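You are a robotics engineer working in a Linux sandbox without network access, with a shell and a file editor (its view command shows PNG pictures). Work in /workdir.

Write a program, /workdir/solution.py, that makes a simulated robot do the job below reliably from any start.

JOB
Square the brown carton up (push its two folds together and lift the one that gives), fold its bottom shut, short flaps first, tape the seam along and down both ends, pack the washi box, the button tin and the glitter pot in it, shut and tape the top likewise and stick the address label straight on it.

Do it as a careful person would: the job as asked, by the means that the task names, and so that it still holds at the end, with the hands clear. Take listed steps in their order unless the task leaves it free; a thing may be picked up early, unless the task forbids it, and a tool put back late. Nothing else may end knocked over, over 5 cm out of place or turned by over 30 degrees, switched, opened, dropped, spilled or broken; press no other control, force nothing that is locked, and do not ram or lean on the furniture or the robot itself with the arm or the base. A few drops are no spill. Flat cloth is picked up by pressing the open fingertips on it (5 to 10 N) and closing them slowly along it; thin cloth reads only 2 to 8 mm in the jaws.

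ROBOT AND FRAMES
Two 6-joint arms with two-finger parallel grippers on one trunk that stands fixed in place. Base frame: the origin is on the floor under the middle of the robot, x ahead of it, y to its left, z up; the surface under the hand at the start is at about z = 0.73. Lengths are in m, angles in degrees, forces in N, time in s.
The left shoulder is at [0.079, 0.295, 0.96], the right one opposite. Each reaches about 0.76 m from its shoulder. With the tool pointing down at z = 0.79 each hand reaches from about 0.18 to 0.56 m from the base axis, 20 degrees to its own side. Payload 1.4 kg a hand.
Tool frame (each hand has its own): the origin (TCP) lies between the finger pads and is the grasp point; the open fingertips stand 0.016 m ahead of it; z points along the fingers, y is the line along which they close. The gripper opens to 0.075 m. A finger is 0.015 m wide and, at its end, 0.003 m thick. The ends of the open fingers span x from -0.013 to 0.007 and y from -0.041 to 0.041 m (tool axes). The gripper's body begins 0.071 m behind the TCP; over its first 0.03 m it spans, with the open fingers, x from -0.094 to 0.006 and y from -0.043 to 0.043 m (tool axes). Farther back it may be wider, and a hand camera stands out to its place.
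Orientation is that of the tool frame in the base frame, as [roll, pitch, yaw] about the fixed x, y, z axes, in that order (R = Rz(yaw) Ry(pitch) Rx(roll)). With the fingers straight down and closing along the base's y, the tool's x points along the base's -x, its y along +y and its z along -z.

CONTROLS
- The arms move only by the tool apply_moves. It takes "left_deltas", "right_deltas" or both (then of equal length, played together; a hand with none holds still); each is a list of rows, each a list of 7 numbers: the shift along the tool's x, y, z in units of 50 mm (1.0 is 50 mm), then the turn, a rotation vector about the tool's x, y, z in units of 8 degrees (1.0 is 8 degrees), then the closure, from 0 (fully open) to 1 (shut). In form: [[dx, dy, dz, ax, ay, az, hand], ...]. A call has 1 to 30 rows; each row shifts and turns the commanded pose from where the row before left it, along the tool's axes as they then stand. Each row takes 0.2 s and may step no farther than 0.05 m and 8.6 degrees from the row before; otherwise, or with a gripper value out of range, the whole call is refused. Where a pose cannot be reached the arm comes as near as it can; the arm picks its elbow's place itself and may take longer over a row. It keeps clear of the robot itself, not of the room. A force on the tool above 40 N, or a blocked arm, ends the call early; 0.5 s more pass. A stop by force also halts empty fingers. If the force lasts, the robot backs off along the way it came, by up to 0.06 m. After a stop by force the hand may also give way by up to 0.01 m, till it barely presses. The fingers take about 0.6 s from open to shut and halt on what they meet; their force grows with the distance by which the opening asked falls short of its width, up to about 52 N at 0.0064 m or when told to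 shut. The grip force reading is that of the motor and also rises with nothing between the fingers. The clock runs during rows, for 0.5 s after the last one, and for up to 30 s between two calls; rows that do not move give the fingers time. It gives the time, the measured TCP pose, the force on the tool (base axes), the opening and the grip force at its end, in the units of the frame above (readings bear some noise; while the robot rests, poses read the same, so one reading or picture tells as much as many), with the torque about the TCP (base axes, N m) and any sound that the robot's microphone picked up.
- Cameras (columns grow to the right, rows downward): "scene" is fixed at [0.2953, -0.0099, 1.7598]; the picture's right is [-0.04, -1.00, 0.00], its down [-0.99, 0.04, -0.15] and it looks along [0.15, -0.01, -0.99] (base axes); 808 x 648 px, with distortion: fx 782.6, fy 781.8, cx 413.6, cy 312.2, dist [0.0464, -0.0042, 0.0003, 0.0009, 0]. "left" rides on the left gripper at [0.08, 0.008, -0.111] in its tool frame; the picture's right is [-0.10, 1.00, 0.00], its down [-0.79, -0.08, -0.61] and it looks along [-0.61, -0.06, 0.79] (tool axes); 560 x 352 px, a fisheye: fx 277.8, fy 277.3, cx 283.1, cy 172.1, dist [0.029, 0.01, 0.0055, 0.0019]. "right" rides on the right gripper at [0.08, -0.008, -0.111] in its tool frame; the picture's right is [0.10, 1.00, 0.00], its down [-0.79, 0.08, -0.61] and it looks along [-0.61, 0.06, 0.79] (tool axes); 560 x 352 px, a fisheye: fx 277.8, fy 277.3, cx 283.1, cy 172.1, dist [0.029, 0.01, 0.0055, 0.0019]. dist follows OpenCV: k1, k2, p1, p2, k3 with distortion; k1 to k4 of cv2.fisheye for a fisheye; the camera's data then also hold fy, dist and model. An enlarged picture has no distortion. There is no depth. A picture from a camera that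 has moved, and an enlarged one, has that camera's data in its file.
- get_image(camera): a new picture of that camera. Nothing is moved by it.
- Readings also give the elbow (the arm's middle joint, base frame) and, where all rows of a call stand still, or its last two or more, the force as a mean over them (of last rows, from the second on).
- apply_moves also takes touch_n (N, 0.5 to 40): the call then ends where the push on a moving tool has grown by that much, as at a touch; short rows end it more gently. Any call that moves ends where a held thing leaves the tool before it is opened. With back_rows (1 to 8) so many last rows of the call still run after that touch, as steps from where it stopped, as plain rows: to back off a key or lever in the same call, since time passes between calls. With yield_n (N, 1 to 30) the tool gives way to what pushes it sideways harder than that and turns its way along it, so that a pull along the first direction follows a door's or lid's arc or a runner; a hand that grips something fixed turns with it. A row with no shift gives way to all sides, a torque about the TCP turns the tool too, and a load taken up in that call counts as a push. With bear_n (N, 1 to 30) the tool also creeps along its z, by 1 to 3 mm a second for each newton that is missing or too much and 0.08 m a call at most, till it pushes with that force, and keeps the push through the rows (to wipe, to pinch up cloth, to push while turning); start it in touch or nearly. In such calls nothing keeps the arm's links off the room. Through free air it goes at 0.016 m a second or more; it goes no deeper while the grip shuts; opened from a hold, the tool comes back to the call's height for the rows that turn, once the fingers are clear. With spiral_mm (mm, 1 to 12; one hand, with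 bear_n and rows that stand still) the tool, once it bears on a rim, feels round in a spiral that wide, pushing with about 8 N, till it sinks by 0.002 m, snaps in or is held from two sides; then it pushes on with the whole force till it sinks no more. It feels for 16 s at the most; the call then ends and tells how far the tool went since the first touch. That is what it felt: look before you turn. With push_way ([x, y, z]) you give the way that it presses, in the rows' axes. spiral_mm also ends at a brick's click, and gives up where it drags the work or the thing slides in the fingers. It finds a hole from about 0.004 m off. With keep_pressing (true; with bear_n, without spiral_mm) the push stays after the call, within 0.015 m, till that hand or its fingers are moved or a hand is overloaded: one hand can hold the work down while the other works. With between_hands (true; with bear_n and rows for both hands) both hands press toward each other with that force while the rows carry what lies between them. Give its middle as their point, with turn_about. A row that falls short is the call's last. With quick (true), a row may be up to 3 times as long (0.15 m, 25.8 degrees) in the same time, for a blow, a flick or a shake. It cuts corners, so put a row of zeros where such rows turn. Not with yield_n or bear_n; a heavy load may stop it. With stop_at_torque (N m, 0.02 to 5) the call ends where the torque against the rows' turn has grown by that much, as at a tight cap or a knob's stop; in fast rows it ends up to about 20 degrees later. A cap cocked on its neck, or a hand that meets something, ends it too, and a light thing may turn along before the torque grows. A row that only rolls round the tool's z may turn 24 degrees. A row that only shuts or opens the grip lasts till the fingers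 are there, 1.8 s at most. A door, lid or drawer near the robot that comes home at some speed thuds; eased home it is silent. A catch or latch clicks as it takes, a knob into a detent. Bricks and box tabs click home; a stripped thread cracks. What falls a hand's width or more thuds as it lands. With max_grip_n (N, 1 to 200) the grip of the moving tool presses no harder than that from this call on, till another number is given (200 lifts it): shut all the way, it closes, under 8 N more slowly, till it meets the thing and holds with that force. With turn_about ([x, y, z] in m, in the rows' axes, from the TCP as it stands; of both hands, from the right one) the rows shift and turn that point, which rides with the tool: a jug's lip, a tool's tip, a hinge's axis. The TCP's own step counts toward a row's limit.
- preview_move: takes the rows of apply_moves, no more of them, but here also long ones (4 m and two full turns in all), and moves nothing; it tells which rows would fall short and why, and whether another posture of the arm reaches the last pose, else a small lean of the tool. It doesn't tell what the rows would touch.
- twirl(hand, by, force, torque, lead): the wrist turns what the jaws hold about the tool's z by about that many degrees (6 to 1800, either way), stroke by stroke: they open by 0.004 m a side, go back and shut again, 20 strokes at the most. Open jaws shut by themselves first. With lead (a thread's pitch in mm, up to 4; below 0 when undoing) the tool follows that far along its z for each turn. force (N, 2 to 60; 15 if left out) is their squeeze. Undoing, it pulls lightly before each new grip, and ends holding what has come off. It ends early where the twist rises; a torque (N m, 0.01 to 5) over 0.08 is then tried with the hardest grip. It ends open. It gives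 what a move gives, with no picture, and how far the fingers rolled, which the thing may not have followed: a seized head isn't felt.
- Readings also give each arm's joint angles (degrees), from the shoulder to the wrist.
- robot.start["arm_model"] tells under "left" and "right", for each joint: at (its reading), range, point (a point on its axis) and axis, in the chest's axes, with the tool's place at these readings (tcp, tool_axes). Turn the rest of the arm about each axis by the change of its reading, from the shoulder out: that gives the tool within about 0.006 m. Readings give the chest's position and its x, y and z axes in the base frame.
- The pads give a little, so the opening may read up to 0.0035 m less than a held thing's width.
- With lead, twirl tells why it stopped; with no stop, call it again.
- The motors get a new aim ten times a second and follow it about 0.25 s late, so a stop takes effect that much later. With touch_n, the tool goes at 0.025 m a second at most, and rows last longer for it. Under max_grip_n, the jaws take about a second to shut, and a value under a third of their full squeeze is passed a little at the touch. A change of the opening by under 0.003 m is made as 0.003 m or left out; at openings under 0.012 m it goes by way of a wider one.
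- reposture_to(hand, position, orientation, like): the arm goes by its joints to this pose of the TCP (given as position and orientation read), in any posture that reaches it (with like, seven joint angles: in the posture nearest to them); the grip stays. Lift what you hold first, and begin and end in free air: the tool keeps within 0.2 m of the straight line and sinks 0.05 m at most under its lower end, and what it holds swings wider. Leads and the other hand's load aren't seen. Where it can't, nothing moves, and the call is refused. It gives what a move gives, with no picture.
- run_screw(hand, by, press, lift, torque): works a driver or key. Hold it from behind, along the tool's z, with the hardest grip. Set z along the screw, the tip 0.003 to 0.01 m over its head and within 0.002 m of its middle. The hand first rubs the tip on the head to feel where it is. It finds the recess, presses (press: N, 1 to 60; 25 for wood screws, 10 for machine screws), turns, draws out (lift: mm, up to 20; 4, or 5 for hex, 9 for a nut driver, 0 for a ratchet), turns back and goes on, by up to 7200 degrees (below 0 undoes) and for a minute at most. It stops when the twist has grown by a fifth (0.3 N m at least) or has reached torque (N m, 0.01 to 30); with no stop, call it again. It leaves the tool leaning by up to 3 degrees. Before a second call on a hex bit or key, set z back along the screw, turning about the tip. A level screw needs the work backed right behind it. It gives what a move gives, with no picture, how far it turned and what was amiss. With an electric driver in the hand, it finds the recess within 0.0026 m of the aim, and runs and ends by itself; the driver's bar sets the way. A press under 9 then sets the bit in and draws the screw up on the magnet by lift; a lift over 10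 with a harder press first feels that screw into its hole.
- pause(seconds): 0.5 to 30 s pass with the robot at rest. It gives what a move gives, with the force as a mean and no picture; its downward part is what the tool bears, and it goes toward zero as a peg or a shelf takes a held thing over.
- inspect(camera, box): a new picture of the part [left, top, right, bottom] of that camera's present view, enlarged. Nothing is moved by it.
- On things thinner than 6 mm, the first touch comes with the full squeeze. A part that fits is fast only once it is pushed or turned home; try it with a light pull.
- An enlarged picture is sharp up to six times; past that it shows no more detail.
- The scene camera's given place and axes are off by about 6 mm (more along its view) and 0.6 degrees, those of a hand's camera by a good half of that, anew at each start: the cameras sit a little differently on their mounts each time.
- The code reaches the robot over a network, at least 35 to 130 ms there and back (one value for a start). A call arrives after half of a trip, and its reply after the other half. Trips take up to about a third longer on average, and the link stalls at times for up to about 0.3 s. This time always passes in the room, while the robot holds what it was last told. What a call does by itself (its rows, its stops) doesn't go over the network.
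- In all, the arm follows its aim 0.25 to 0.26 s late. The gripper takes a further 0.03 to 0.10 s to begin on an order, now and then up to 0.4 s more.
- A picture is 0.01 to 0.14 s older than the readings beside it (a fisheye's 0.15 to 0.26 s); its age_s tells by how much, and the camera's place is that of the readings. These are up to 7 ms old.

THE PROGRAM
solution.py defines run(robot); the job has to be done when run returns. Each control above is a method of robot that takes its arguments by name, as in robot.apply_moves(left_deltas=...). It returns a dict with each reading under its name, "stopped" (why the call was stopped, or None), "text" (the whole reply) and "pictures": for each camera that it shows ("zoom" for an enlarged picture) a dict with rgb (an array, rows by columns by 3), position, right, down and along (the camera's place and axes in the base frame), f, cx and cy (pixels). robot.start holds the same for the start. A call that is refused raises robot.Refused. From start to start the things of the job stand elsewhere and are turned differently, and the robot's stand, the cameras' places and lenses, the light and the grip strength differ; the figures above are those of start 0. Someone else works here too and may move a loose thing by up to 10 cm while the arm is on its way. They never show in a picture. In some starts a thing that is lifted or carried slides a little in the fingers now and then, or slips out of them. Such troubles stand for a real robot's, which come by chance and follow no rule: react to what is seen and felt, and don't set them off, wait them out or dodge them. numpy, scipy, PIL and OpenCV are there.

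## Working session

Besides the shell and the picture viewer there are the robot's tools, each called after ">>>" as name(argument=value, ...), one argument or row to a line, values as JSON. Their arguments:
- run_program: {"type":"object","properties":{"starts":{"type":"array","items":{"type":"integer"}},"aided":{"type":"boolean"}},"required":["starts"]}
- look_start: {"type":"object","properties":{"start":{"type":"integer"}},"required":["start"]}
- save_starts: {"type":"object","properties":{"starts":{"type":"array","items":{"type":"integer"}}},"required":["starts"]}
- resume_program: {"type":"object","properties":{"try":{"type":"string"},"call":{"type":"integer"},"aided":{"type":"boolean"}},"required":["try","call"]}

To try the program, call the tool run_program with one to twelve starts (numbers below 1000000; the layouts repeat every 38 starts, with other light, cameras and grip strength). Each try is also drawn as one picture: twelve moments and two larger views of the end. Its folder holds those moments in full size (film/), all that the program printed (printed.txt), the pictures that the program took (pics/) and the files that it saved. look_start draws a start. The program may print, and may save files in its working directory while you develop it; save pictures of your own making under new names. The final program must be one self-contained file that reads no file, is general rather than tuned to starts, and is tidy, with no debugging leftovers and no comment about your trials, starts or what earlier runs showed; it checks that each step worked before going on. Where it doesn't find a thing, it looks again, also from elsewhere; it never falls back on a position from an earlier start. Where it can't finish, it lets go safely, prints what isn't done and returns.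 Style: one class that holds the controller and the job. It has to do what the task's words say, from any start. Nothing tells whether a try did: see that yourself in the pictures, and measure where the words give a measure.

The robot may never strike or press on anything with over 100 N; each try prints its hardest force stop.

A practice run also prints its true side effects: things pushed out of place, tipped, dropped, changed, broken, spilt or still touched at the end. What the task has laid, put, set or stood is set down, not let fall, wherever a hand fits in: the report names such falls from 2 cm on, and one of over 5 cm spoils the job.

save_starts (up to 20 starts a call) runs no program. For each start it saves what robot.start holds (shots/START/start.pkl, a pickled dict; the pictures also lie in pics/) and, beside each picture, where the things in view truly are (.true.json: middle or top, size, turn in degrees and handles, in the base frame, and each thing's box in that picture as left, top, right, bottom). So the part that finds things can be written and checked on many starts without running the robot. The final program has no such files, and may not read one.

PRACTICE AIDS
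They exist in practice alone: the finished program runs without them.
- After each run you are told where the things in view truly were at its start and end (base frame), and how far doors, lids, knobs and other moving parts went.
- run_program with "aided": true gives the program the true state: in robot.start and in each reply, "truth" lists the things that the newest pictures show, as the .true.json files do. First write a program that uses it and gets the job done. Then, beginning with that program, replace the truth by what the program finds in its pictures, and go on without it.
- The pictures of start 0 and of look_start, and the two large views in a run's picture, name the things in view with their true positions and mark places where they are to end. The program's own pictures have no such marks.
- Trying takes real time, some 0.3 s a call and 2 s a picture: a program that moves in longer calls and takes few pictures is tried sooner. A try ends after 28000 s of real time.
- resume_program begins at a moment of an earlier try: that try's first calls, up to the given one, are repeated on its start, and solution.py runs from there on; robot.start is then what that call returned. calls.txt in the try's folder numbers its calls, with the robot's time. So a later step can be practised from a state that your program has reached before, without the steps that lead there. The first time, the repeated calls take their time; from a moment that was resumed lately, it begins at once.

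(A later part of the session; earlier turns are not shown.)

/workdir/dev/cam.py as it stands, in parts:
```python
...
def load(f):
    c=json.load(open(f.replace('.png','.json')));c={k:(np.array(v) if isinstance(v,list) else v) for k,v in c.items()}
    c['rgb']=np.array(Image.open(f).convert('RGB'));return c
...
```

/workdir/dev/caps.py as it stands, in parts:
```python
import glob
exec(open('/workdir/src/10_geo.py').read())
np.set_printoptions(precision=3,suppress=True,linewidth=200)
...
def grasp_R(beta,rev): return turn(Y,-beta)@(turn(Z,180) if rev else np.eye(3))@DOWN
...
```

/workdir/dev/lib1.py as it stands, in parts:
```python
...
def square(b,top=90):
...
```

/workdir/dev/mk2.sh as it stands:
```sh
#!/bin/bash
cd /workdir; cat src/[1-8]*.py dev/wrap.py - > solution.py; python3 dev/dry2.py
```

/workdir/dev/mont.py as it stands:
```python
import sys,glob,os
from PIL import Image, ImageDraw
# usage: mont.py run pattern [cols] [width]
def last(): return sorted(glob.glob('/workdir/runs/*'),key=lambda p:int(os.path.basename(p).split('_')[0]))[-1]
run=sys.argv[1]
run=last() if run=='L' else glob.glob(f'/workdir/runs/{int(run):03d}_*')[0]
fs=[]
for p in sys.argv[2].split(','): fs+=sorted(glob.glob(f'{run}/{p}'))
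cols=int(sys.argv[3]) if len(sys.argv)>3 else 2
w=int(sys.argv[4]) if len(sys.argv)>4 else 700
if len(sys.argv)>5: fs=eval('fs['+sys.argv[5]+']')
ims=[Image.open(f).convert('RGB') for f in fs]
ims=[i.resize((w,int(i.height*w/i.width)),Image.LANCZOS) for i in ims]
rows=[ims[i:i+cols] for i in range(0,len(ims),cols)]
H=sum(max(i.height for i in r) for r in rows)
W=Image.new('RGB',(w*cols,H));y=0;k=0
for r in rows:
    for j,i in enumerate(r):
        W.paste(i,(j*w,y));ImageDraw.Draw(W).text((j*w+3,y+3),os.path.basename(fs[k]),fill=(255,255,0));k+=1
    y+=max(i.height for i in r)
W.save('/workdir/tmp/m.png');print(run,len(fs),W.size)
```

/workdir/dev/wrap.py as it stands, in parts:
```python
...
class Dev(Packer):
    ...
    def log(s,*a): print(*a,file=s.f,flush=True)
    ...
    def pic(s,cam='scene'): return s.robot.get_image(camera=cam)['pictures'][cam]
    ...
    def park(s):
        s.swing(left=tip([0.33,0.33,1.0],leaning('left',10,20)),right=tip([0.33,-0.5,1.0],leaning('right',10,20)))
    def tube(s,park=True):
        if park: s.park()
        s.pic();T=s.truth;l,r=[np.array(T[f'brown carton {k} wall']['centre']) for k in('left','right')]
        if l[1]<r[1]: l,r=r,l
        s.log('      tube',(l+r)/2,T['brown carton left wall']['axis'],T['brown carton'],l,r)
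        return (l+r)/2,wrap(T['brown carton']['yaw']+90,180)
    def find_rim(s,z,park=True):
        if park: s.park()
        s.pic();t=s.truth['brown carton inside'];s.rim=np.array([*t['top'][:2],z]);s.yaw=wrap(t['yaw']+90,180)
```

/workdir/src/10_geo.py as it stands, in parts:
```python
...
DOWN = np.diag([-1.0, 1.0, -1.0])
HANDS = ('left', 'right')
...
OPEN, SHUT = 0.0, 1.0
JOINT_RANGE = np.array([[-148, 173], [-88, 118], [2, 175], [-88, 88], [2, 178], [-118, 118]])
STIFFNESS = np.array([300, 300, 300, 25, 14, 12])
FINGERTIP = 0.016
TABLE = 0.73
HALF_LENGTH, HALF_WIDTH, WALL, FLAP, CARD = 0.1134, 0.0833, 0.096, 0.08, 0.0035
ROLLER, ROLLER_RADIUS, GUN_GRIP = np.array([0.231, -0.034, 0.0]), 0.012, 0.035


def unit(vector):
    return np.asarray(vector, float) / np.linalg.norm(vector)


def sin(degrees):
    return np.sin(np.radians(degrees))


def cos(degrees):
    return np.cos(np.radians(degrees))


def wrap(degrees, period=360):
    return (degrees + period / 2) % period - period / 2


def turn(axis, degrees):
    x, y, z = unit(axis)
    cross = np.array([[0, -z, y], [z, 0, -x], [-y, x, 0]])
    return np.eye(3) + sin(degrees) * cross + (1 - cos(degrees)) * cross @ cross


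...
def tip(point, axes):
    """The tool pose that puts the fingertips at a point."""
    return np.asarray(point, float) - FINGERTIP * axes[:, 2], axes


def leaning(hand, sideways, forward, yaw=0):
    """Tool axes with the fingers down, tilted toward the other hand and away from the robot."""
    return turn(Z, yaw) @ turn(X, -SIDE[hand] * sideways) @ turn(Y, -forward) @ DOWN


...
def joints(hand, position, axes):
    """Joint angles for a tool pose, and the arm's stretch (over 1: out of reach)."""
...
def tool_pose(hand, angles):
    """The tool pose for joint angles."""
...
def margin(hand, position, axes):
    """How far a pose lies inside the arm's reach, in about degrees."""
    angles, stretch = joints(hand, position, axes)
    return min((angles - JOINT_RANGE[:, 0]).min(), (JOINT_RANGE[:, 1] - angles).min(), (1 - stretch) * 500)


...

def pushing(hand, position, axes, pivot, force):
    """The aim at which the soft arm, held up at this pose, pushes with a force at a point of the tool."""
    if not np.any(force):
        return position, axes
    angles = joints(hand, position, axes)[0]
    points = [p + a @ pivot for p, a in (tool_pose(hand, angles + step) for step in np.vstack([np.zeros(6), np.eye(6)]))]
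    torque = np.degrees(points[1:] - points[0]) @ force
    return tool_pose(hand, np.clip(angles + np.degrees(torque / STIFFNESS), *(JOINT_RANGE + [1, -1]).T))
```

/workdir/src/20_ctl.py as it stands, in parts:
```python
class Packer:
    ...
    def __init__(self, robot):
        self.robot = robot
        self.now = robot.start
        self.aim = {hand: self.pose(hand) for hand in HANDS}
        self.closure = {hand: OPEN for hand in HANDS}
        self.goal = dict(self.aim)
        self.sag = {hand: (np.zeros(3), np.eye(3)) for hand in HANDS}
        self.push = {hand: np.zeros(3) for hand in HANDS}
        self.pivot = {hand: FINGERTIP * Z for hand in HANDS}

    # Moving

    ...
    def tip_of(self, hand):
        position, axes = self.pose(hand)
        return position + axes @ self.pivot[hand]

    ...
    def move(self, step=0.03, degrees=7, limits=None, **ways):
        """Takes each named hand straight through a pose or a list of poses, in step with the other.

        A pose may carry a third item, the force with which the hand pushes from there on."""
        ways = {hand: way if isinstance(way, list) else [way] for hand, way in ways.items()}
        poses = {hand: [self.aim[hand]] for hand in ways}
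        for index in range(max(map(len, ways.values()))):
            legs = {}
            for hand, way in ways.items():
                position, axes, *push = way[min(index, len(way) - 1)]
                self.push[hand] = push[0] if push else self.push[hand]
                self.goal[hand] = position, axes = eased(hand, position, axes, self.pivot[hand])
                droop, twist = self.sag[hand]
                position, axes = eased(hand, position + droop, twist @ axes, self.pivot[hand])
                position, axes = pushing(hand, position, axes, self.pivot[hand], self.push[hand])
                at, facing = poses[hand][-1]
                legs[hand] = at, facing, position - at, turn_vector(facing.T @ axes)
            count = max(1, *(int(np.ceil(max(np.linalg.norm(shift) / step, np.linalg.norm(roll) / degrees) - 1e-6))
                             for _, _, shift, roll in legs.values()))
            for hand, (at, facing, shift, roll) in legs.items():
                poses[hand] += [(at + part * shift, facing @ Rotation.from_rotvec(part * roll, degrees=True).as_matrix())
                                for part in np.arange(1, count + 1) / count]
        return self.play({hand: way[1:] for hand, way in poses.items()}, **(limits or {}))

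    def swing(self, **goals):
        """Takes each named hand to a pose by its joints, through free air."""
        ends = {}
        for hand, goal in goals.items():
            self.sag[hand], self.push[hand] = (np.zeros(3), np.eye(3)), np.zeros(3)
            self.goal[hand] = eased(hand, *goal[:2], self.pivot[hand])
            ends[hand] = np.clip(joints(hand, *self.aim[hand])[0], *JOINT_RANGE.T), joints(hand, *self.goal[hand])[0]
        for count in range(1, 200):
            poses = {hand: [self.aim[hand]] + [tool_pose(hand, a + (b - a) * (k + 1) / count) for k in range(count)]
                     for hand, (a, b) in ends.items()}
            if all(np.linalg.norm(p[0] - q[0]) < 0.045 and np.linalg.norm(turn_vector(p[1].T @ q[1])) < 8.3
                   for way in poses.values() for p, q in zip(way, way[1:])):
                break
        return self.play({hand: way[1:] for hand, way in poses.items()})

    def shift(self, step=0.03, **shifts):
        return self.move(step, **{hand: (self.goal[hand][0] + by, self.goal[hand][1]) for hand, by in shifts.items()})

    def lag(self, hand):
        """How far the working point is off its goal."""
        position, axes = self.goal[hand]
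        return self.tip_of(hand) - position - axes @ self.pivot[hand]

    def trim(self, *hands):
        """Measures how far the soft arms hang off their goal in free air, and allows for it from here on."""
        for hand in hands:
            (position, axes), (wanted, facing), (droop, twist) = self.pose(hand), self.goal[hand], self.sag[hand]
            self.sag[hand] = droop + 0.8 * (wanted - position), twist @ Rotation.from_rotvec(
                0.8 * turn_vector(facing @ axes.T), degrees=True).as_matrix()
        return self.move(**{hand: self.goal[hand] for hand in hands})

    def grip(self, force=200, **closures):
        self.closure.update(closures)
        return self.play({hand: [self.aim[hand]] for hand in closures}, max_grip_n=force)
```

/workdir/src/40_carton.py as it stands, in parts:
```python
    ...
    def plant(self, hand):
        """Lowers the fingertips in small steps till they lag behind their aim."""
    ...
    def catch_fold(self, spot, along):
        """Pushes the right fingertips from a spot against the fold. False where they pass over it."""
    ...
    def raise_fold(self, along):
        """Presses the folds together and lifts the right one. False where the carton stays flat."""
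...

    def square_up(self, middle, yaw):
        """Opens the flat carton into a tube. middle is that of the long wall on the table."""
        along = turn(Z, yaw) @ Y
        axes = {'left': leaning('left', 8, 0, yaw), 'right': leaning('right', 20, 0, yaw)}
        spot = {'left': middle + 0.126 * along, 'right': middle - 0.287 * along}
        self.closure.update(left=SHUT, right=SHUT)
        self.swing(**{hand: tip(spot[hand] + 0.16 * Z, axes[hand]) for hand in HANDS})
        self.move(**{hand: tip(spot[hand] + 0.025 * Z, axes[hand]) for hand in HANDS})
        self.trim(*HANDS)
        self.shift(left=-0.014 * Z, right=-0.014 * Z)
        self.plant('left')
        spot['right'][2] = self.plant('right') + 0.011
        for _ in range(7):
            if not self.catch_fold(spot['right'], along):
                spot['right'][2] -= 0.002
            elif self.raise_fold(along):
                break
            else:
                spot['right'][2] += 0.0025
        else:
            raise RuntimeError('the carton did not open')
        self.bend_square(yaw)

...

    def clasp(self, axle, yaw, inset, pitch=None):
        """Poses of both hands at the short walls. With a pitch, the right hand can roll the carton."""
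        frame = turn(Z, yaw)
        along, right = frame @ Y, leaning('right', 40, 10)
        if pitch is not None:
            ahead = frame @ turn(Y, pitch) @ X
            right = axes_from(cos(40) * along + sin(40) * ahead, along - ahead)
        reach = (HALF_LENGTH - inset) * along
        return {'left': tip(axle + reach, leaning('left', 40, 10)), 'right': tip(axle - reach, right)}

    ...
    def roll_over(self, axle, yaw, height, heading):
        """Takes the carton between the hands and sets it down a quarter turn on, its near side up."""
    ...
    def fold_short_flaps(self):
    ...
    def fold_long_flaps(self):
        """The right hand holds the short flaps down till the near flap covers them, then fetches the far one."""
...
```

View /workdir/tmp/m.png

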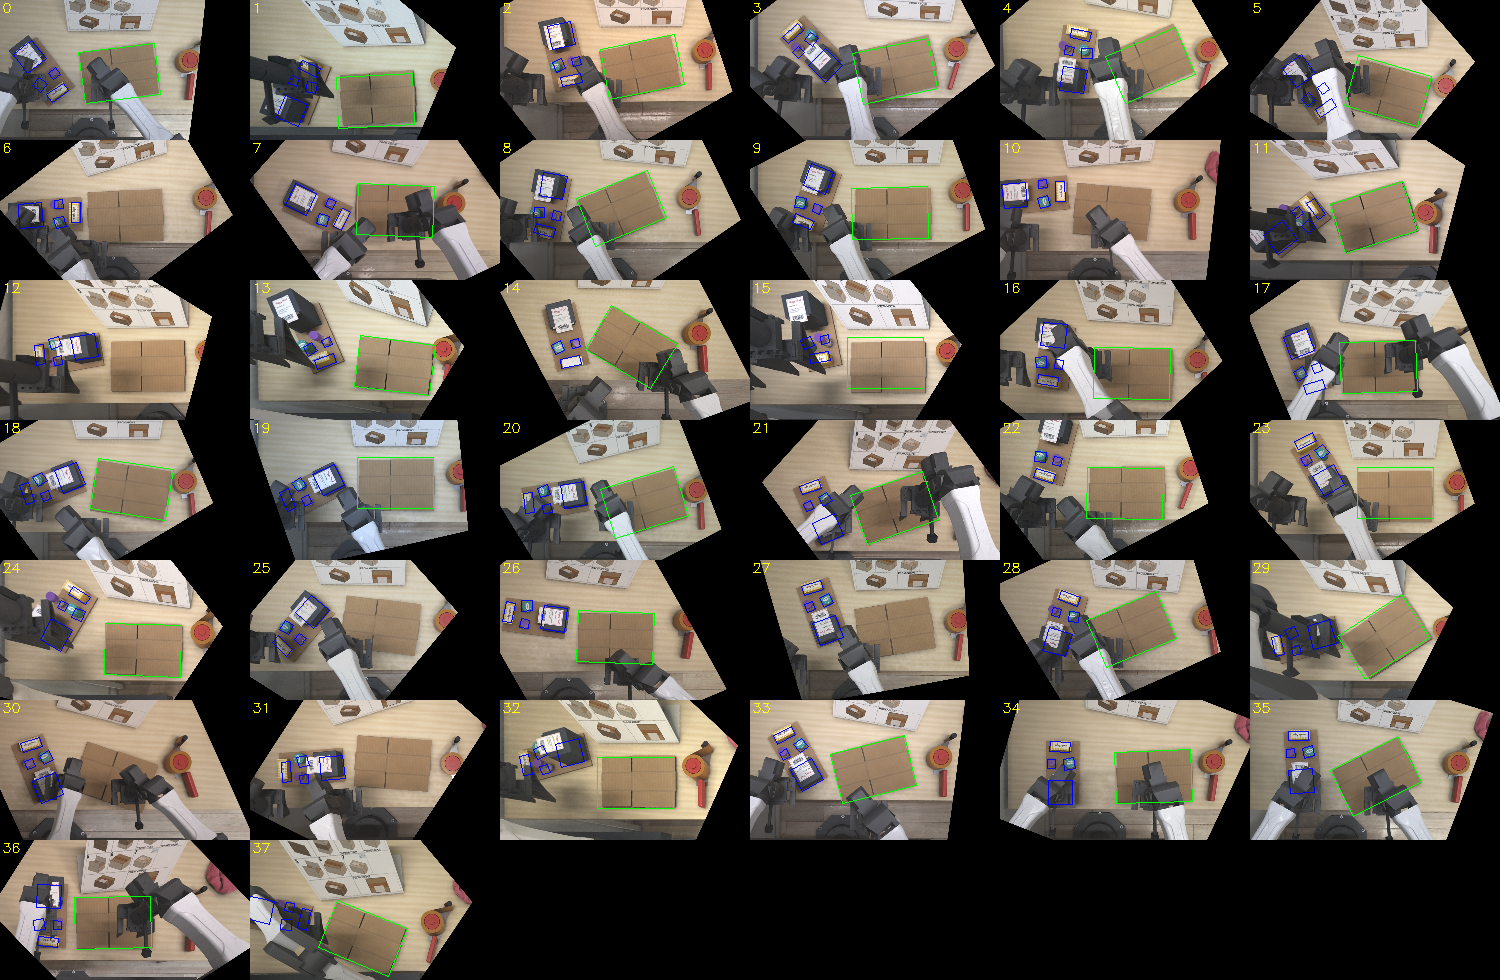

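```bash
cd /workdir; cat > tmp/a.py <<'E'
exec(open('/workdir/dev/caps.py').read())
for h in((0.40,-0.62),(0.40,-0.66),(0.38,-0.68),(0.40,-0.70)):
    for yaw in(15,22,30):
        G=turn(Z,yaw);p=np.array([*h,0.752])+G@[0.035,0,0]
        print(h,yaw,[[int(margin('right',p+dz*Z,G@grasp_R(b,rev))) for dz in(0,0.06,0.12,0.18)] for b,rev in((15,0),(20,1))],joints('right',p,G@grasp_R(20,1))[0].round())
for h,yaw in(((0.456,-0.455),-21),((0.5,-0.6),0),((0.5,-0.62),20),((0.36,-0.5),-20),((0.5,-0.5),-30)):
    G=turn(Z,yaw);p=np.array([*h,0.752])+G@[0.035,0,0]
    print(h,yaw,[[int(margin('right',p+dz*Z,G@grasp_R(b,0))) for dz in(0,0.06,0.12,0.18)] for b in(15,25)])
E
python3 tmp/a.py; dev/lg 200 220 030 | tail -22; dev/lg 200 220 031 | tail -32
```

```text
(0.4, -0.62) 15 [[44, 34, 23, 7], [1, 1, 1, 1]] [-50.  52.  90.  29.  72. 116.]
(0.4, -0.62) 22 [[43, 33, 22, 6], [9, 9, 9, 9]] [-51.  54.  86.  34.  71. 108.]
(0.4, -0.62) 30 [[41, 32, 20, 5], [18, 18, 18, 17]] [-51.  56.  82.  39.  70. 100.]
(0.4, -0.66) 15 [[31, 23, 8, -12], [5, 5, 5, 5]] [-53.  58.  77.  37.  71. 113.]
(0.4, -0.66) 22 [[33, 25, 10, -10], [12, 12, 12, 12]] [-54.  60.  73.  42.  71. 105.]
(0.4, -0.66) 30 [[33, 24, 10, -9], [21, 21, 21, 7]] [-54.  63.  67.  48.  70.  96.]
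(0.38, -0.68) 15 [[30, 22, 8, -12], [8, 8, 8, 8]] [-57.  59.  75.  39.  71. 109.]
(0.38, -0.68) 22 [[32, 24, 9, -11], [16, 16, 16, 11]] [-57.  62.  70.  45.  70. 102.]
(0.38, -0.68) 30 [[32, 23, 9, -9], [25, 25, 17, 3]] [-57.  65.  63.  51.  70.  93.]
(0.4, -0.7) 15 [[3, -4, -18, -38], [8, 8, 8, 7]] [-56.  66.  61.  46.  71. 110.]
(0.4, -0.7) 22 [[5, -2, -16, -36], [15, 15, 15, -5]] [-56.  69.  55.  52.  70. 102.]
(0.4, -0.7) 30 [[7, 0, -14, -34], [19, 15, 4, -13]] [-57.  73.  46.  59.  70.  94.]
(0.456, -0.455) -21 [[58, 48, 36, 23], [73, 65, 54, 41]]
(0.5, -0.6) 0 [[-9, -16, -30, -49], [24, 17, 3, -16]]
(0.5, -0.62) 20 [[-16, -24, -37, -56], [7, 0, -13, -33]]
(0.36, -0.5) -20 [[68, 57, 45, 32], [56, 59, 59, 46]]
(0.5, -0.5) -30 [[35, 27, 12, -8], [62, 56, 45, 31]]
 3 156.1 r [556 -89 984] e [-1 4 3] [1 0 0] F [-8 -1 -4] o 0.0 q [15, 44, 50, 55, 69, 26] 
 wall 90 B(l,r,f,b) [86, 87, 42, 1] T [0, ?, -2, 4] ([0.53, -0.113, 0.859], None, None) ([0.45, -0.226, 0.859], None, None)
 4 158.6 r [497 -91 974] e [18 1 12] [0 -6 -1] F [2 -2 4] o 0.0 q [16, 29, 76, 45, 68, 26] 
 wall 90 B(l,r,f,b) [86, 87, 44, 24] T [0, ?, 1, 0] ([0.518, -0.117, 0.859], None, None) ([0.43, -0.225, 0.859], None, None)
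 6 160.9 l [388 -48 922] e [-28 -6 25] [-5 7 -2] F [-6 7 22] o 0.0 q [34, 39, 73, 50, 59, 39] 
 6 160.9 r [500 -79 923] e [34 13 26] [4 -10 -1] F [5 -1 9] o 0.0 q [16, 32, 84, 32, 64, 25] 
 wall 90 B(l,r,f,b) [90, 90, 90, 84] T [0, ?, -7, 8] ([0.529, -0.118, 0.858], None, None) ([0.442, -0.226, 0.858], None, None)
 8 162.8 l [392 -44 1006] e [-4 -2 -1] [-1 0 -1] F [1 -1 -2] o 0.0 q [35, 36, 57, 65, 66, 39] 
 8 162.8 r [493 -88 1023] e [0 5 2] [1 -1 2] F [0 -1 -3] o 0.0 q [16, 30, 64, 56, 68, 26] 
 wall 90 B(l,r,f,b) [87, 87, 45, 44] T [0, ?, -1, 8] ([0.533, -0.123, 0.859], None, None) ([0.44, -0.225, 0.859], None, None)
 9 165.1 r [444 -292 1021] e [1 0 0] [0 0 0] F [-1 0 -3] o 0.0 q [-12, 19, 78, 67, 58, -1] 
{'left wall': ([0.464, -0.003, 0.859], [0.0, 0.0, 1.0]), 'right wall': ([0.44, -0.225, 0.859], [0.0, 0.0, 1.0]), 'back wall': ([0.533, -0.123, 0.859], [0.0, 0.0, 1.0])}
 11 167.2 r [489 -461 893] e [0 7 1] [1 0 2] F [-4 2 0] o 0.0598 q [-21, 40, 69, 56, 89, -1] 
 12 168.6 r [488 -460 802] e [-1 8 0] [1 1 1] F [0 0 2] o 0.0598 q [-21, 46, 80, 40, 89, -1] 
 13 169.4 settle r [492 -468 801] e [3 7 -1] [1 0 1] F [-5 2 0] o 0.0598 q [-22, 47, 79, 39, 89, -1] 
 14 170.8 r [490 -468 754] e [1 8 2] [1 1 1] F [0 1 3] o 0.0598 q [-22, 52, 82, 32, 89, -1] 
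 15 171.9 r [491 -469 752] e [2 6 1] [1 0 1] F [-2 1 5] o 0.0218 q [-22, 52, 82, 32, 89, -1] 
 16 174.9 r [448 -580 754] e [-1 0 -2] [-1 1 -1] F [-3 2 -2] o 0.0218 q [-35, 58, 70, 48, 78, -69] 
 17 176.7 r [447 -580 754] e [-1 0 -2] [-1 2 0] F [2 -1 0] o 0.0598 q [-35, 58, 70, 48, 78, -70] 
 18 178.5 r [456 -581 891] e [7 -1 -5] [0 0 0] F [-1 1 -1] o 0.0598 q [-35, 51, 51, 73, 76, -70] 
{'name': 'red tape gun', 'centre': [0.485, -0.531, 0.759], 'size': [0.307, 0.125, 0.058], 'yaw': 36.0, 'tilt': 0, 'foot_top_z': [0.73, 0.788], 'handles': [[0.419, -0.6, 0.759]]}
{'left wall': ([0.464, -0.003, 0.859], [0.0, 0.0, 1.0]), 'right wall': ([0.44, -0.225, 0.859], [0.0, 0.0, 1.0]), 'back wall': ([0.533, -0.123, 0.859], [0.0, 0.0, 1.0])}
runs/031_start22
 1 182.0 l [449 -68 1027] e [-1 5 -4] [1 2 2] F [1 0 -1] o 0.0748 q [38, 31, 62, 48, 62, -53] 
 2 183.0 l [445 -98 992] e [-4 4 1] [1 1 0] F [0 0 2] o 0.0748 q [41, 34, 66, 40, 63, -52] 
 3 183.9 l [448 -103 951] e [-2 -1 9] [-1 0 0] F [0 2 7] o 0.0749 q [42, 34, 76, 27, 63, -52] 
 wall 90 B(l,r,f,b) [89, 89, 73, 61] T [0, ?, -1, ?] ([0.546, -0.126, 0.859], None, None) ([0.454, -0.229, 0.859], None, None)
 4 185.3 l [461 -115 940] e [11 -12 30] [-5 -4 0] F [-2 4 17] o 0.0746 q [41, 36, 81, 17, 62, -51] 
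 wall 91 B(l,r,f,b) [90, 90, 90, 61] T [0, ?, -3, 6] ([0.551, -0.127, 0.859], None, None) ([0.458, -0.232, 0.859], None, None)
 7 190.7 r [442 -574 891] e [-5 5 -1] [1 1 2] F [5 -6 0] o 0.0598 q [-48, 45, 68, 67, 70, 94] 
 8 192.0 r [441 -573 806] e [-6 7 4] [1 1 1] F [0 0 2] o 0.0598 q [-48, 51, 78, 51, 70, 96] 
 9 192.8 settle r [450 -583 801] e [-3 3 3] [0 0 1] F [-5 4 1] o 0.0598 q [-48, 53, 75, 50, 70, 96] 
 10 194.2 r [448 -580 752] e [-5 6 4] [1 1 1] F [-1 0 1] o 0.0598 q [-48, 59, 76, 44, 70, 96] 
 11 195.4 r [449 -580 750] e [-4 5 2] [0 0 1] F [-2 1 1] o 0.0218 q [-48, 59, 77, 43, 70, 96] 
 12 197.6 r [451 -590 943] e [-3 -4 -5] [-2 1 0] F [-1 3 -6] o 0.0218 q [-48, 47, 52, 79, 72, 96] 
 13 202.3 r [413 -342 1054] e [-15 4 -13] [3 5 1] F [2 0 -2] o 0.0218 q [-9, -26, 130, 12, 86, 1] 
 gun h [0.406 -0.344 1.089] roller [0.3957 -0.2985 0.8602] phi -3 side 3.6
 gun h [0.406 -0.344 1.09 ] roller [0.3979 -0.3008 0.8607] phi -2 side 3.0
```

```bash
cd /workdir; python3 - <<'E'
s=open('src/40_carton.py').read()
a=s.index("    def square_up(");b=s.index("    def clasp(")
s=s[:a]+'''    def slide_flat(self, middle, yaw):
        """Draws the flat carton to the work place under two fingertips. middle is that of its lower long wall."""
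        def station(middle, yaw, up):
            return {hand: tip(middle + turn(Z, yaw) @ [-0.03, along, 0] + up * Z, leaning(hand, 12, 18))
                    for hand, along in (('left', 0.04), ('right', -0.19))}

        self.closure.update(left=SHUT, right=SHUT)
        self.swing(**station(middle, yaw, 0.16))
        self.move(**station(middle, yaw, 0.035))
        self.trim(*HANDS)
        self.move(**station(middle, yaw, 0.022))
        for hand in HANDS:
            self.plant(hand)
        depth = {hand: self.tip_of(hand)[2] - self.lag(hand)[2] - TABLE for hand in HANDS}
        self.move(0.012, **{hand: [station(middle + (self.place - middle) * part, yaw * (1 - part), depth[hand])[hand]
                                   for part in (0.33, 0.67, 1)] for hand in HANDS})
        self.shift(left=0.12 * Z, right=0.12 * Z)

    def square_up(self, middle, yaw):
        """Opens the flat carton into a tube and bends it past square, so that it springs back to nearly square."""
        along = turn(Z, yaw) @ Y
        axes = {'left': leaning('left', 32, 8, yaw), 'right': leaning('right', 20, 0, yaw)}
        spot = {'left': middle + 0.126 * along, 'right': middle - 0.287 * along}
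        self.closure.update(left=SHUT, right=SHUT)
        self.swing(**{hand: tip(spot[hand] + 0.16 * Z, axes[hand]) for hand in HANDS})
        self.move(**{hand: tip(spot[hand] + 0.028 * Z, axes[hand]) for hand in HANDS})
        self.trim(*HANDS)
        self.shift(left=-0.014 * Z, right=-0.014 * Z)
        self.plant('left')
        spot['right'][2] = self.plant('right') + 0.012
        for _ in range(7):
            if not self.catch_fold(spot['right'], along):
                spot['right'][2] -= 0.002
            elif self.raise_fold(along):
                break
            else:
                spot['right'][2] += 0.0025
        else:
            raise RuntimeError('the carton did not open')

        def wall(angle):
            return 0.16 * (sin(angle) * Z - cos(angle) * along)

        def corner(angle, squeeze, press):
            return (*tip(hinge + wall(angle), leaning('right', np.interp(angle, [45, 85], [20, 32]), 5, yaw)),
                    squeeze * along - press * unit(wall(angle)))

        hinge = self.goal['right'][0] + FINGERTIP * self.goal['right'][1][:, 2] - wall(45)
        self.move(0.012, right=[corner(58, 4, 0), corner(72, 3, 1), corner(85, 1, 4), corner(95, 0, 5)])
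        self.move(left=(self.goal['left'][0] + 0.025 * (along + Z), self.goal['left'][1], 0 * Z))
        self.shift(left=0.09 * along + 0.2 * Z)
        self.move(0.012, right=[corner(angle, 0, 5) for angle in (105, 115, 125, 135)])
        self.move(0.015, right=[corner(120, 0, 4), corner(105, 0, 4), corner(90, 0, 4), corner(80, 0, -6), corner(60, 0, -6)])

'''+s[b:]
open('src/40_carton.py','w').write(s)

s=open('src/10_geo.py').read()
a=s.index("def pushing(")
s=s[:a]+'''def pushing(hand, position, axes, forces):
    """The aim at which the soft arm, at this pose, exerts the forces, each given with its point on the tool."""
    angles = joints(hand, position, axes)[0]
    poses = [tool_pose(hand, angles + step) for step in np.vstack([np.zeros(6), np.eye(6)])]
    torque = np.zeros(6)
    for point, force in forces:
        places = np.array([p + a @ point for p, a in poses])
        torque += np.degrees(places[1:] - places[0]) @ force
    if not torque.any():
        return position, axes
    return tool_pose(hand, np.clip(angles + np.degrees(torque / STIFFNESS), *(JOINT_RANGE + [1, -1]).T))
'''
s=s.replace('''ROLLER, ROLLER_RADIUS, GUN_GRIP = np.array([0.231, -0.034, 0.0]), 0.012, 0.035
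''','''ROLLER, ROLLER_RADIUS = np.array([0.231, -0.034, 0.0]), 0.012
GUN_GRIP, GUN_MIDDLE, GUN_WEIGHT = np.array([0.035, 0.0, -0.007]), np.array([0.11, 0.012, 0.0]), 4.9
GUN_REST = np.array([0.39, -0.65, TABLE + 0.029]), 22
''')
s+='''

CARRYING_HOLD, TAPING_HOLD = turn(Y, -25) @ DOWN, turn(Y, -20) @ turn(Z, 180) @ DOWN
'''
open('src/10_geo.py','w').write(s)

s=open('src/20_ctl.py').read()
s=s.replace("position, axes = pushing(hand, position, axes, self.pivot[hand], self.push[hand])","position, axes = pushing(hand, position, axes, [(self.pivot[hand], self.push[hand]), self.load[hand]])")
s=s.replace("        self.pivot = {hand: FINGERTIP * Z for hand in HANDS}\n","        self.pivot = {hand: FINGERTIP * Z for hand in HANDS}\n        self.load = {hand: (np.zeros(3), np.zeros(3)) for hand in HANDS}\n")
s=s.replace("ends[hand] = np.clip(joints(hand, *self.aim[hand])[0], *JOINT_RANGE.T), joints(hand, *self.goal[hand])[0]","end = pushing(hand, *self.goal[hand], [self.load[hand]])\n            ends[hand] = np.clip(joints(hand, *self.aim[hand])[0], *JOINT_RANGE.T), joints(hand, *end)[0]")
open('src/20_ctl.py','w').write(s)

open('src/50_tape.py','w').write('''
    # The tape gun

    def take_gun(self, handle, yaw, hold):
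        """Lifts the gun by its handle. hold gives the tool's axes in those of the gun."""
        position, axes = handle + turn(Z, yaw) @ GUN_GRIP, turn(Z, yaw) @ hold
        self.closure['right'] = OPEN
        self.swing(right=(position + 0.13 * Z, axes))
        self.move(right=(position + 0.055 * Z, axes))
        self.trim('right')
        self.move(0.015, right=(position, axes))
        self.grip(right=SHUT)
        self.load['right'] = hold.T @ (GUN_MIDDLE - GUN_GRIP), GUN_WEIGHT * Z
        self.move(0.015, right=(position + 0.075 * Z, axes))

    def lay_gun(self, handle, yaw, hold):
        position, axes = handle + turn(Z, yaw) @ GUN_GRIP, turn(Z, yaw) @ hold
        self.pivot['right'] = FINGERTIP * Z
        self.swing(right=(position + 0.075 * Z, axes))
        self.move(0.015, right=(position + 0.035 * Z, axes))
        self.trim('right')
        self.move(0.008, right=(position + 0.005 * Z, axes))
        self.load['right'] = 0 * Z, 0 * Z
        self.move(0.004, 2, right=(position, axes))
        self.grip(right=OPEN)
        self.shift(right=0.12 * Z)
''')
s=open('dev/wrap.py').read()
s+='''    def flat(s):
        s.park();s.pic();t=s.truth['brown carton'];s.log('      flat',t['centre'],t['yaw']);return np.array([*t['centre'][:2],TABLE]),t['yaw']+90
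    def gun(s):
        t=s.truth.get('red tape gun',{'handles':[[0.456,-0.455,0.759]],'yaw':-21});s.log('      gun',t);return np.array(t['handles'][0]),t['yaw']
'''
s=s.replace("s.pic();T=s.truth;l,r=","s.pic()\n        if type(s.robot._r).__name__=='Fake': return s.place+0.08*Z,0\n        T=s.truth;l,r=")
s=s.replace("s.pic();t=s.truth['brown carton inside'];s.rim","s.pic()\n        if type(s.robot._r).__name__=='Fake': s.rim,s.yaw=s.place*[1,1,0]+z*Z,15;return\n        t=s.truth['brown carton inside'];s.rim")
open('dev/wrap.py','w').write(s)
E
dev/mk2.sh <<'E' 2>&1 | tail -20
def run(robot):
    b=Dev(robot);b.place=np.array([0.44,-0.15,TABLE])
    b.flat();b.take_gun(*b.gun(),CARRYING_HOLD);b.lay_gun(*GUN_REST,CARRYING_HOLD)
    m=b.flat();b.gun();b.slide_flat(*m)
    b.square_up(*b.flat())
    b.roll_over(*b.tube(),0.128,15)
    b.find_rim(0.907)
    b.fold_short_flaps();b.fold_long_flaps();b.park();b.pic()
E
```

```text
eased call 68 right 6 [-12.  63.  51.  98.  49.  53.] 0.948
eased call 68 right 8 [-12.  71.  43. 102.  51.  56.] 0.967
eased call 69 right 14 [-18.  86.  14. 120.  55.  50.] 1.028
eased call 70 right 12 [-23.  69.  20. 117.  42.  31.] 0.998
dry ok 87 calls 140 s
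```

>>> run_program(
  starts=[22],
  aided=true,
)

```text
start 22: the program ran to its end; ended at 138 s after 87 calls; force stops 0; side effects: none; picture: runs/050_start22/film.png
truly, at the start (base frame, m): brown carton middle [0.484, -0.094, 0.732], turned -91.0 degrees; washi box middle [0.57, 0.227, 0.75], turned -108.0 degrees; brown carton inside top [0.442, -0.094, 0.813], turned -91.0 degrees; button tin middle [0.664, 0.248, 0.752], turned -95.0 degrees; glitter pot middle [0.641, 0.162, 0.761], turned -105.0 degrees; address label middle [0.765, 0.175, 0.811], turned -105.0 degrees; brown carton left bottom flap middle [0.4, -0.063, 0.738], turned to 0.0 degrees (shut 90.0, open 0.0); brown carton front bottom flap middle [0.395, -0.093, 0.732], turned to 0.0 degrees (shut 90.0, open 0.0); brown carton back bottom flap middle [0.393, -0.253, 0.741], turned to 0.0 degrees (shut 90.0, open 0.0); brown carton left wall middle [0.485, -0.064, 0.738], turned to 2.0 degrees (shut 90.0, open 0.0); brown carton back wall middle [0.482, -0.254, 0.741], turned to 178.0 degrees (shut 90.0, open 0.0); brown carton left top flap middle [0.57, -0.065, 0.738], turned to 0.0 degrees (shut 90.0, open 0.0); brown carton front top flap middle [0.573, -0.095, 0.732], turned to 0.0 degrees (shut 90.0, open 0.0); brown carton back top flap middle [0.571, -0.255, 0.741], turned to 0.0 degrees (shut 90.0, open 0.0)
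truly, at the end (base frame, m): brown carton middle [0.42, -0.106, 0.732], turned -86.0 degrees; washi box middle [0.57, 0.227, 0.75], turned -108.0 degrees; brown carton inside top [0.378, -0.109, 0.813], turned -86.0 degrees; button tin middle [0.664, 0.248, 0.752], turned -95.0 degrees; glitter pot middle [0.641, 0.162, 0.761], turned -105.0 degrees; address label middle [0.765, 0.175, 0.811], turned -105.0 degrees; red tape gun middle [0.469, -0.6, 0.759], turned 22.0 degrees; brown carton right bottom flap middle [0.347, -0.275, 0.793], turned to 0.0 degrees (shut 90.0, open 0.0); brown carton back bottom flap middle [0.339, -0.217, 0.856], turned to 0.1 degrees (shut 90.0, open 0.0); brown carton right wall middle [0.432, -0.269, 0.793], turned to 49.0 degrees (shut 90.0, open 0.0); brown carton back wall middle [0.428, -0.21, 0.856], turned to 131.0 degrees (shut 90.0, open 0.0); brown carton right top flap middle [0.517, -0.262, 0.793], turned to 1.0 degrees (shut 90.0, open 0.0); brown carton back top flap middle [0.516, -0.203, 0.856], turned to 0.1 degrees (shut 90.0, open 0.0); brown carton left bottom flap middle [0.33, -0.053, 0.795], turned to 0.0 degrees (shut 90.0, open 0.0); brown carton left wall middle [0.415, -0.047, 0.795], turned to 49.0 degrees (shut 90.0, open 0.0)
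truly, parts that move: brown carton left bottom flap turns from 90 (shut) to 0 (open) degrees: 0 at the start, 0 to 0 on the way, 0 at the end; brown carton front bottom flap turns from 90 (shut) to 0 (open) degrees: 0 at the start, 0 to 0.8 on the way, 0.8 at the end; brown carton back bottom flap turns from 90 (shut) to 0 (open) degrees: 0 at the start, 0 to 0.1 on the way, 0.1 at the end; brown carton left wall turns from 90 (shut) to 0 (open) degrees: 2 at the start, 2 to 135 on the way, 49 at the end; brown carton back wall turns from 90 (shut) to 0 (open) degrees: 178 at the start, 45 to 178 on the way, 131 at the end; brown carton left top flap turns from 90 (shut) to 0 (open) degrees: 0 at the start, 0 to 0 on the way, 0 at the end; brown carton front top flap turns from 90 (shut) to 0 (open) degrees: 0 at the start, 0 to 1.2 on the way, 1.1 at the end; brown carton back top flap turns from 90 (shut) to 0 (open) degrees: 0 at the start, 0 to 0.1 on the way, 0.1 at the end
```

```bash
cd /workdir; dev/lg 200 | grep -v "plant\|catch_"
```

```text
runs/050_start22
 1 3 park:sw l [325 330 1000] e [-5 0 0] [0 1 1] F [3 1 1] o 75 m 22 
 1 3 park:sw r [330 -498 998] e [0 2 -2] [0 1 -2] F [-1 0 -3] o 75 m 11 
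 wall 2 B [0,?,0,0] T [0,?,0,0] [0.442,-0.094,0.813] -91.0 0
 2 get_image scene
 flat [0.484, -0.094, 0.732] -91.0
 gun {'name': 'red tape gun', 'centre': [0.55, -0.472, 0.759], 'size': [0.307, 0.125, 0.058], 'yaw': -20.0, 'tilt': 0, 'foot_top_z': [0.73, 0.788], 'handles': [[0.456, -0.456, 0.759]]}
 3 4 take_gun:sw r [489 -467 867] e [-6 3 0] [1 2 2] F [-3 1 0] o 75 m 52 
 4 6 take_gun:mo r [490 -469 794] e [-5 2 1] [0 1 1] F [0 0 2] o 75 m 67 
 5 6 take_gun:tr r [496 -470 793] e [1 0 0] [0 0 0] F [0 0 0] o 75 m 68 
 6 8 take_gun:mo r [497 -470 739] e [1 0 2] [0 0 0] F [-1 1 3] o 75 m 74 
 7 9 take_gun:gr r [498 -472 739] e [3 -2 1] [-1 -1 0] F [0 0 1] o 22 m 74 
 8 11 take_gun:mo r [499 -473 809] e [4 -2 -3] [-1 -1 0] F [1 -1 -7] o 22 m 66 
 9 13 lay_gun:sw r [427 -639 816] e [-1 -5 3] [-2 1 -2] F [-6 6 -4] o 22 m 35 
 10 14 lay_gun:mo r [425 -634 777] e [-3 0 5] [0 1 -1] F [0 1 -3] o 22 m 42 
 11 15 lay_gun:tr r [427 -635 771] e [-1 -1 -1] [0 0 0] F [-5 5 -2] o 22 m 43 
 12 16 lay_gun:mo r [429 -636 743] e [0 -1 0] [0 0 0] F [-1 1 -2] o 22 m 47 
 13 18 lay_gun:mo r [428 -636 738] e [-1 -2 1] [0 0 0] F [-6 6 8] o 22 m 48 
 14 20 lay_gun:gr r [428 -636 740] e [-1 -2 2] [0 0 0] F [-1 1 1] o 75 m 48 
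 15 21 lay_gun:sh r [434 -640 850] e [6 -5 -7] [-1 -1 0] F [1 -1 -2] o 75 m 27 
 16 23 park:sw l [326 330 1000] e [-4 0 0] [0 1 1] F [4 1 2] o 75 m 22 
 16 23 park:sw r [333 -503 1001] e [3 -3 1] [0 -1 1] F [2 -3 2] o 75 m 11 
 17 get_image scene
 flat [0.484, -0.094, 0.732] -91.0
 gun {'name': 'red tape gun', 'centre': [0.469, -0.6, 0.759], 'size': [0.307, 0.125, 0.058], 'yaw': 22.0, 'tilt': 0, 'foot_top_z': [0.73, 0.788], 'handles': [[0.389, -0.651, 0.759]]}
 18 26 slide_fla:sw l [451 -53 893] e [-3 1 3] [0 1 -1] F [-3 2 -1] o 0 m 32 
 18 26 slide_fla:sw r [448 -283 892] e [-3 0 2] [0 0 1] F [0 0 2] o 0 m 44 
 19 28 slide_fla:mo l [448 -52 768] e [-7 1 3] [1 1 -1] F [1 0 1] o 0 m 56 
 19 28 slide_fla:mo r [445 -284 766] e [-6 -1 1] [0 1 0] F [0 1 1] o 0 m 63 
 20 28 slide_fla:tr l [455 -53 765] e [1 0 0] [0 0 0] F [-4 4 2] o 0 m 57 
 20 28 slide_fla:tr r [452 -283 765] e [2 0 0] [0 0 0] F [-4 0 1] o 0 m 63 
 21 29 slide_fla:mo l [456 -54 753] e [2 -1 1] [0 0 0] F [-1 0 2] o 0 m 59 
 21 29 slide_fla:mo r [453 -284 752] e [2 0 0] [0 0 0] F [-1 0 3] o 0 m 63 
 30 38 slide_fla:mo l [435 -105 745] e [25 5 9] [1 -5 1] F [0 10 13] o 0 m 59 
 30 38 slide_fla:mo r [431 -331 742] e [21 9 6] [2 -4 -1] F [4 2 7] o 0 m 54 
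 wall 2 B [0,?,0,0] T [0,?,0,0] [0.426,-0.135,0.813] -91.0 0
 31 39 slide_fla:sh l [419 -115 851] e [9 -5 -5] [-1 -2 0] F [1 -1 -2] o 0 m 38 
 31 39 slide_fla:sh r [421 -339 854] e [11 1 -2] [0 -2 -1] F [0 1 -2] o 0 m 52 
 wall 2 B [0,?,0,0] T [0,?,0,0] [0.422,-0.14,0.813] -91.0 0
 32 43 park:sw l [332 332 1000] e [2 2 0] [1 0 1] F [2 1 1] o 0 m 22 
 32 43 park:sw r [331 -504 998] e [1 -4 -2] [-1 0 -1] F [1 -1 -2] o 0 m 11 
 33 get_image scene
 flat [0.464, -0.14, 0.732] -91.0
 34 45 square_up:sw l [464 -10 891] e [-2 4 1] [1 0 -1] F [-6 3 0] o 0 m 43 
 34 45 square_up:sw r [460 -428 890] e [1 -1 0] [0 -1 1] F [-7 3 -2] o 0 m 5 
 35 47 square_up:mo l [463 -11 757] e [-4 3 -1] [1 1 0] F [-1 1 2] o 0 m 64 
 35 47 square_up:mo r [454 -428 760] e [-5 -1 2] [0 1 0] F [-6 3 0] o 0 m 23 
 36 48 square_up:tr l [467 -15 757] e [1 -1 -1] [0 0 0] F [-5 2 2] o 0 m 63 
 36 48 square_up:tr r [459 -428 758] e [0 -1 0] [0 0 0] F [-6 3 1] o 0 m 23 
 37 49 square_up:sh l [467 -15 745] e [1 -1 1] [0 0 0] F [-1 0 2] o 0 m 62 
 37 49 square_up:sh r [460 -428 745] e [1 -1 1] [0 0 0] F [0 0 1] o 0 m 25 
 wall 2 B [0,?,0,0] T [0,?,0,0] [0.422,-0.123,0.814] -90.0 0
 54 69 raise_fol:mo l [464 -18 734] e [-1 -2 6] [-2 1 -1] F [-5 10 10] o 0 m 60 
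 54 69 raise_fol:mo r [466 -344 846] e [4 0 -1] [0 -1 0] F [4 -5 0] o 0 m 17 
 wall 45 B [0,?,0,0] T [0,?,0,0] [0.424,-0.124,0.814] -89.0 0
 55 71 square_up:mo r [461 -220 892] e [-2 -4 -2] [-1 1 1] F [5 -2 4] o 0 m 28 
 wall 96 B [0,?,1,0] T [0,?,0,0] [0.421,-0.125,0.815] -90.0 1
 56 72 square_up:mo l [469 5 751] e [3 -4 -2] [-1 -1 0] F [5 -2 -3] o 0 m 62 
 wall 95 B [0,?,1,0] T [0,?,0,0] [0.421,-0.124,0.813] -90.0 0
 57 74 square_up:sh l [477 94 950] e [9 -4 -3] [-1 -2 0] F [0 0 0] o 0 m 29 
 58 78 square_up:mo r [464 -123 847] e [-1 -5 0] [-1 0 1] F [-1 0 5] o 0 m 44 
 wall 135 B [0,?,1,0] T [0,?,0,0] [0.421,-0.125,0.813] -90.0 0
 59 81 square_up:mo r [466 -312 879] e [4 -2 7] [-1 -1 -1] F [-7 2 0] o 0 m 23 
 wall 63 B [0,?,1,0] T [0,?,0,0] [0.423,-0.135,0.813] -89.0 0
 60 83 park:sw l [333 327 1000] e [3 -3 0] [-1 0 0] F [4 2 1] o 0 m 22 
 60 83 park:sw r [334 -501 998] e [4 -1 -2] [0 0 -1] F [3 -4 2] o 0 m 11 
 61 get_image scene
 tube [0.466 -0.171 0.805] [-1.0, -0.01, 0.0] {'name': 'brown carton', 'centre': [0.466, -0.135, 0.732], 'size': [0.22, 0.096, 0.004], 'yaw': -89.0, 'tilt': 0, 'foot_top_z': [0.73, 0.733]} [0.465 -0.0
 62 86 roll_over:sw l [460 8 923] e [-3 5 -2] [1 0 0] F [-6 1 -1] o 0 m 51 
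 62 86 roll_over:sw r [466 -346 920] e [-3 -2 -5] [-2 0 0] F [-1 1 1] o 56 m 14 
 wall 63 B [0,0,1,0] T [0,0,0,0] [0.423,-0.135,0.813] -89.0 0
 63 88 roll_over:mo l [460 -15 807] e [-3 3 2] [0 0 0] F [0 2 2] o 0 m 58 
 63 88 roll_over:mo r [470 -325 801] e [1 -1 -4] [-1 1 0] F [0 -2 3] o 56 m 9 
 64 89 roll_over:tr l [462 -18 805] e [-2 -1 0] [0 0 0] F [-3 1 2] o 0 m 58 
 64 89 roll_over:tr r [469 -325 804] e [1 -1 -1] [0 0 0] F [-1 1 0] o 56 m 8 
 65 90 roll_over:mo l [467 -56 793] e [3 23 -12] [5 -1 1] F [-4 17 5] o 0 m 62 
 65 90 roll_over:mo r [476 -274 807] e [8 -12 2] [-1 -2 -3] F [-1 -14 4] o 56 m 16 
 wall 91 B [0,0,1,0] T [0,0,0,0] [0.432,-0.165,0.813] -86.0 0
 66 95 through:mo l [412 -51 851] e [-4 10 -7] [3 2 1] F [-1 8 4] o 0 m 63 
 66 95 through:mo r [465 -245 858] e [1 -6 0] [-1 -3 1] F [-3 -8 3] o 56 m 3 
 wall 116 B [0,0,1,0] T [0,1,1,0] [0.394,-0.195,0.838] -80.0 14
 67 96 roll_over:mo l [403 -8 852] e [1 -1 -6] [1 0 1] F [4 -2 -1] o 0 m 60 
 67 96 roll_over:mo r [478 -290 861] e [0 3 3] [1 -1 0] F [-4 2 -1] o 56 m 3 
 wall 83 B [0,0,1,0] T [0,1,1,0] [0.39,-0.169,0.813] -81.0 0
 68 98 roll_over:mo l [403 13 965] e [8 -4 -5] [0 -1 1] F [0 0 -2] o 0 m 50 
 68 98 roll_over:mo r [484 -318 965] e [-1 0 -5] [-1 1 0] F [3 -1 -2] o 56 m 4 
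 wall 72 B [0,0,1,0] T [0,1,1,0] [0.39,-0.169,0.813] -81.0 0
 69 101 park:sw l [332 327 1000] e [2 -3 0] [-1 -1 1] F [4 1 2] o 0 m 22 
 69 101 park:sw r [331 -495 999] e [1 5 -1] [2 0 -2] F [2 -2 2] o 56 m 11 
 70 get_image scene
 71 103 fold_shor:sw l [359 -1 1000] e [-5 4 -2] [1 0 -1] F [-4 3 -2] o 0 m 37 
 71 103 fold_shor:sw r [413 -334 999] e [-3 -1 -3] [-1 0 1] F [0 0 0] o 0 m 10 
 72 104 fold_shor:mo l [362 -21 956] e [-5 5 -1] [1 1 -1] F [0 -1 2] o 0 m 47 
 72 104 fold_shor:mo r [407 -311 953] e [-6 2 -3] [0 1 0] F [5 -3 0] o 0 m 24 
 73 105 fold_shor:tr l [368 -27 956] e [0 -2 -1] [0 0 0] F [-5 4 -2] o 0 m 49 
 73 105 fold_shor:tr r [415 -314 956] e [2 -2 0] [-1 -1 0] F [-2 1 0] o 0 m 24 
 74 110 through:mo l [381 -112 868] e [1 -7 -1] [-1 0 0] F [4 -4 1] o 0 m 62 
 74 110 through:mo r [403 -233 870] e [3 0 1] [0 0 -1] F [0 1 2] o 0 m 53 
 wall 49 B [0,0,1,0] T [0,1,1,0] [0.378,-0.11,0.813] -86.0 0
 75 113 through:mo l [386 -108 1023] e [7 -8 3] [-2 -2 1] F [-5 6 -3] o 0 m 28 
 75 113 through:mo r [410 -239 1020] e [10 -1 0] [0 -2 -1] F [-4 0 -2] o 0 m 18 
 wall 49 B [0,0,1,0] T [0,1,1,0] [0.378,-0.109,0.813] -86.0 0
 76 116 fold_long:sw l [246 -131 1035] e [1 0 -2] [0 -1 -1] F [3 -6 2] o 0 m 29 
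 76 116 fold_long:sw r [411 -115 1023] e [-1 -2 -4] [-1 -2 1] F [-5 0 -3] o 0 m 17 
 77 116 fold_long:tr l [245 -132 1036] e [0 -1 -1] [0 0 0] F [2 -3 0] o 0 m 29 
 77 116 fold_long:tr r [412 -112 1027] e [1 1 0] [0 0 -1] F [-4 0 -2] o 0 m 17 
 78 119 fold_long:mo l [253 -128 981] e [-2 2 -1] [1 1 1] F [2 -2 2] o 0 m 41 
 78 119 fold_long:mo r [409 -113 890] e [-2 0 3] [0 2 -1] F [-1 0 2] o 0 m 32 
 79 122 fold_long:mo l [327 -115 939] e [-2 3 0] [1 1 1] F [-4 5 0] o 0 m 45 
 80 124 fold_long:mo r [432 -150 1028] e [5 1 1] [0 0 -2] F [-3 1 -2] o 0 m 9 
 81 127 fold_long:sw r [462 -129 1035] e [-5 2 -2] [1 2 -1] F [5 1 2] o 0 m 42 
 82 128 fold_long:mo r [499 -126 965] e [-2 0 -2] [-1 0 -1] F [-5 0 -1] o 0 m 43 
 83 131 fold_long:mo r [426 -140 947] e [3 -1 0] [0 -1 -1] F [-3 0 1] o 0 m 43 
 84 133 fold_long:mo l [350 -112 884] e [-2 2 2] [0 1 1] F [0 1 1] o 0 m 55 
 84 133 fold_long:mo r [404 -143 882] e [-3 -2 0] [-1 1 -1] F [0 0 2] o 0 m 50 
 85 134 fold_long:mo l [335 -120 991] e [0 -3 -1] [-1 0 0] F [1 0 -2] o 0 m 32 
 85 134 fold_long:mo r [438 -132 1004] e [1 4 -3] [1 -1 1] F [0 -1 -3] o 0 m 36 
 86 138 park:sw l [332 333 999] e [2 3 -1] [0 0 0] F [4 1 2] o 0 m 22 
 86 138 park:sw r [329 -500 999] e [-1 0 -1] [0 0 -1] F [-3 3 -3] o 0 m 11 
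 87 get_image scene
```

```bash
cd /workdir; ls runs/050_start22/film; python3 dev/mont.py 50 'film/*' 3 520 '4:10'
```

```text
00_0s.png
01_15s.png
02_23s.png
03_43s.png
04_48s.png
05_64s.png
06_78s.png
07_89s.png
08_101s.png
09_116s.png
10_131s.png
11_138s.png
/workdir/runs/050_start22 6 (1560, 650)
```

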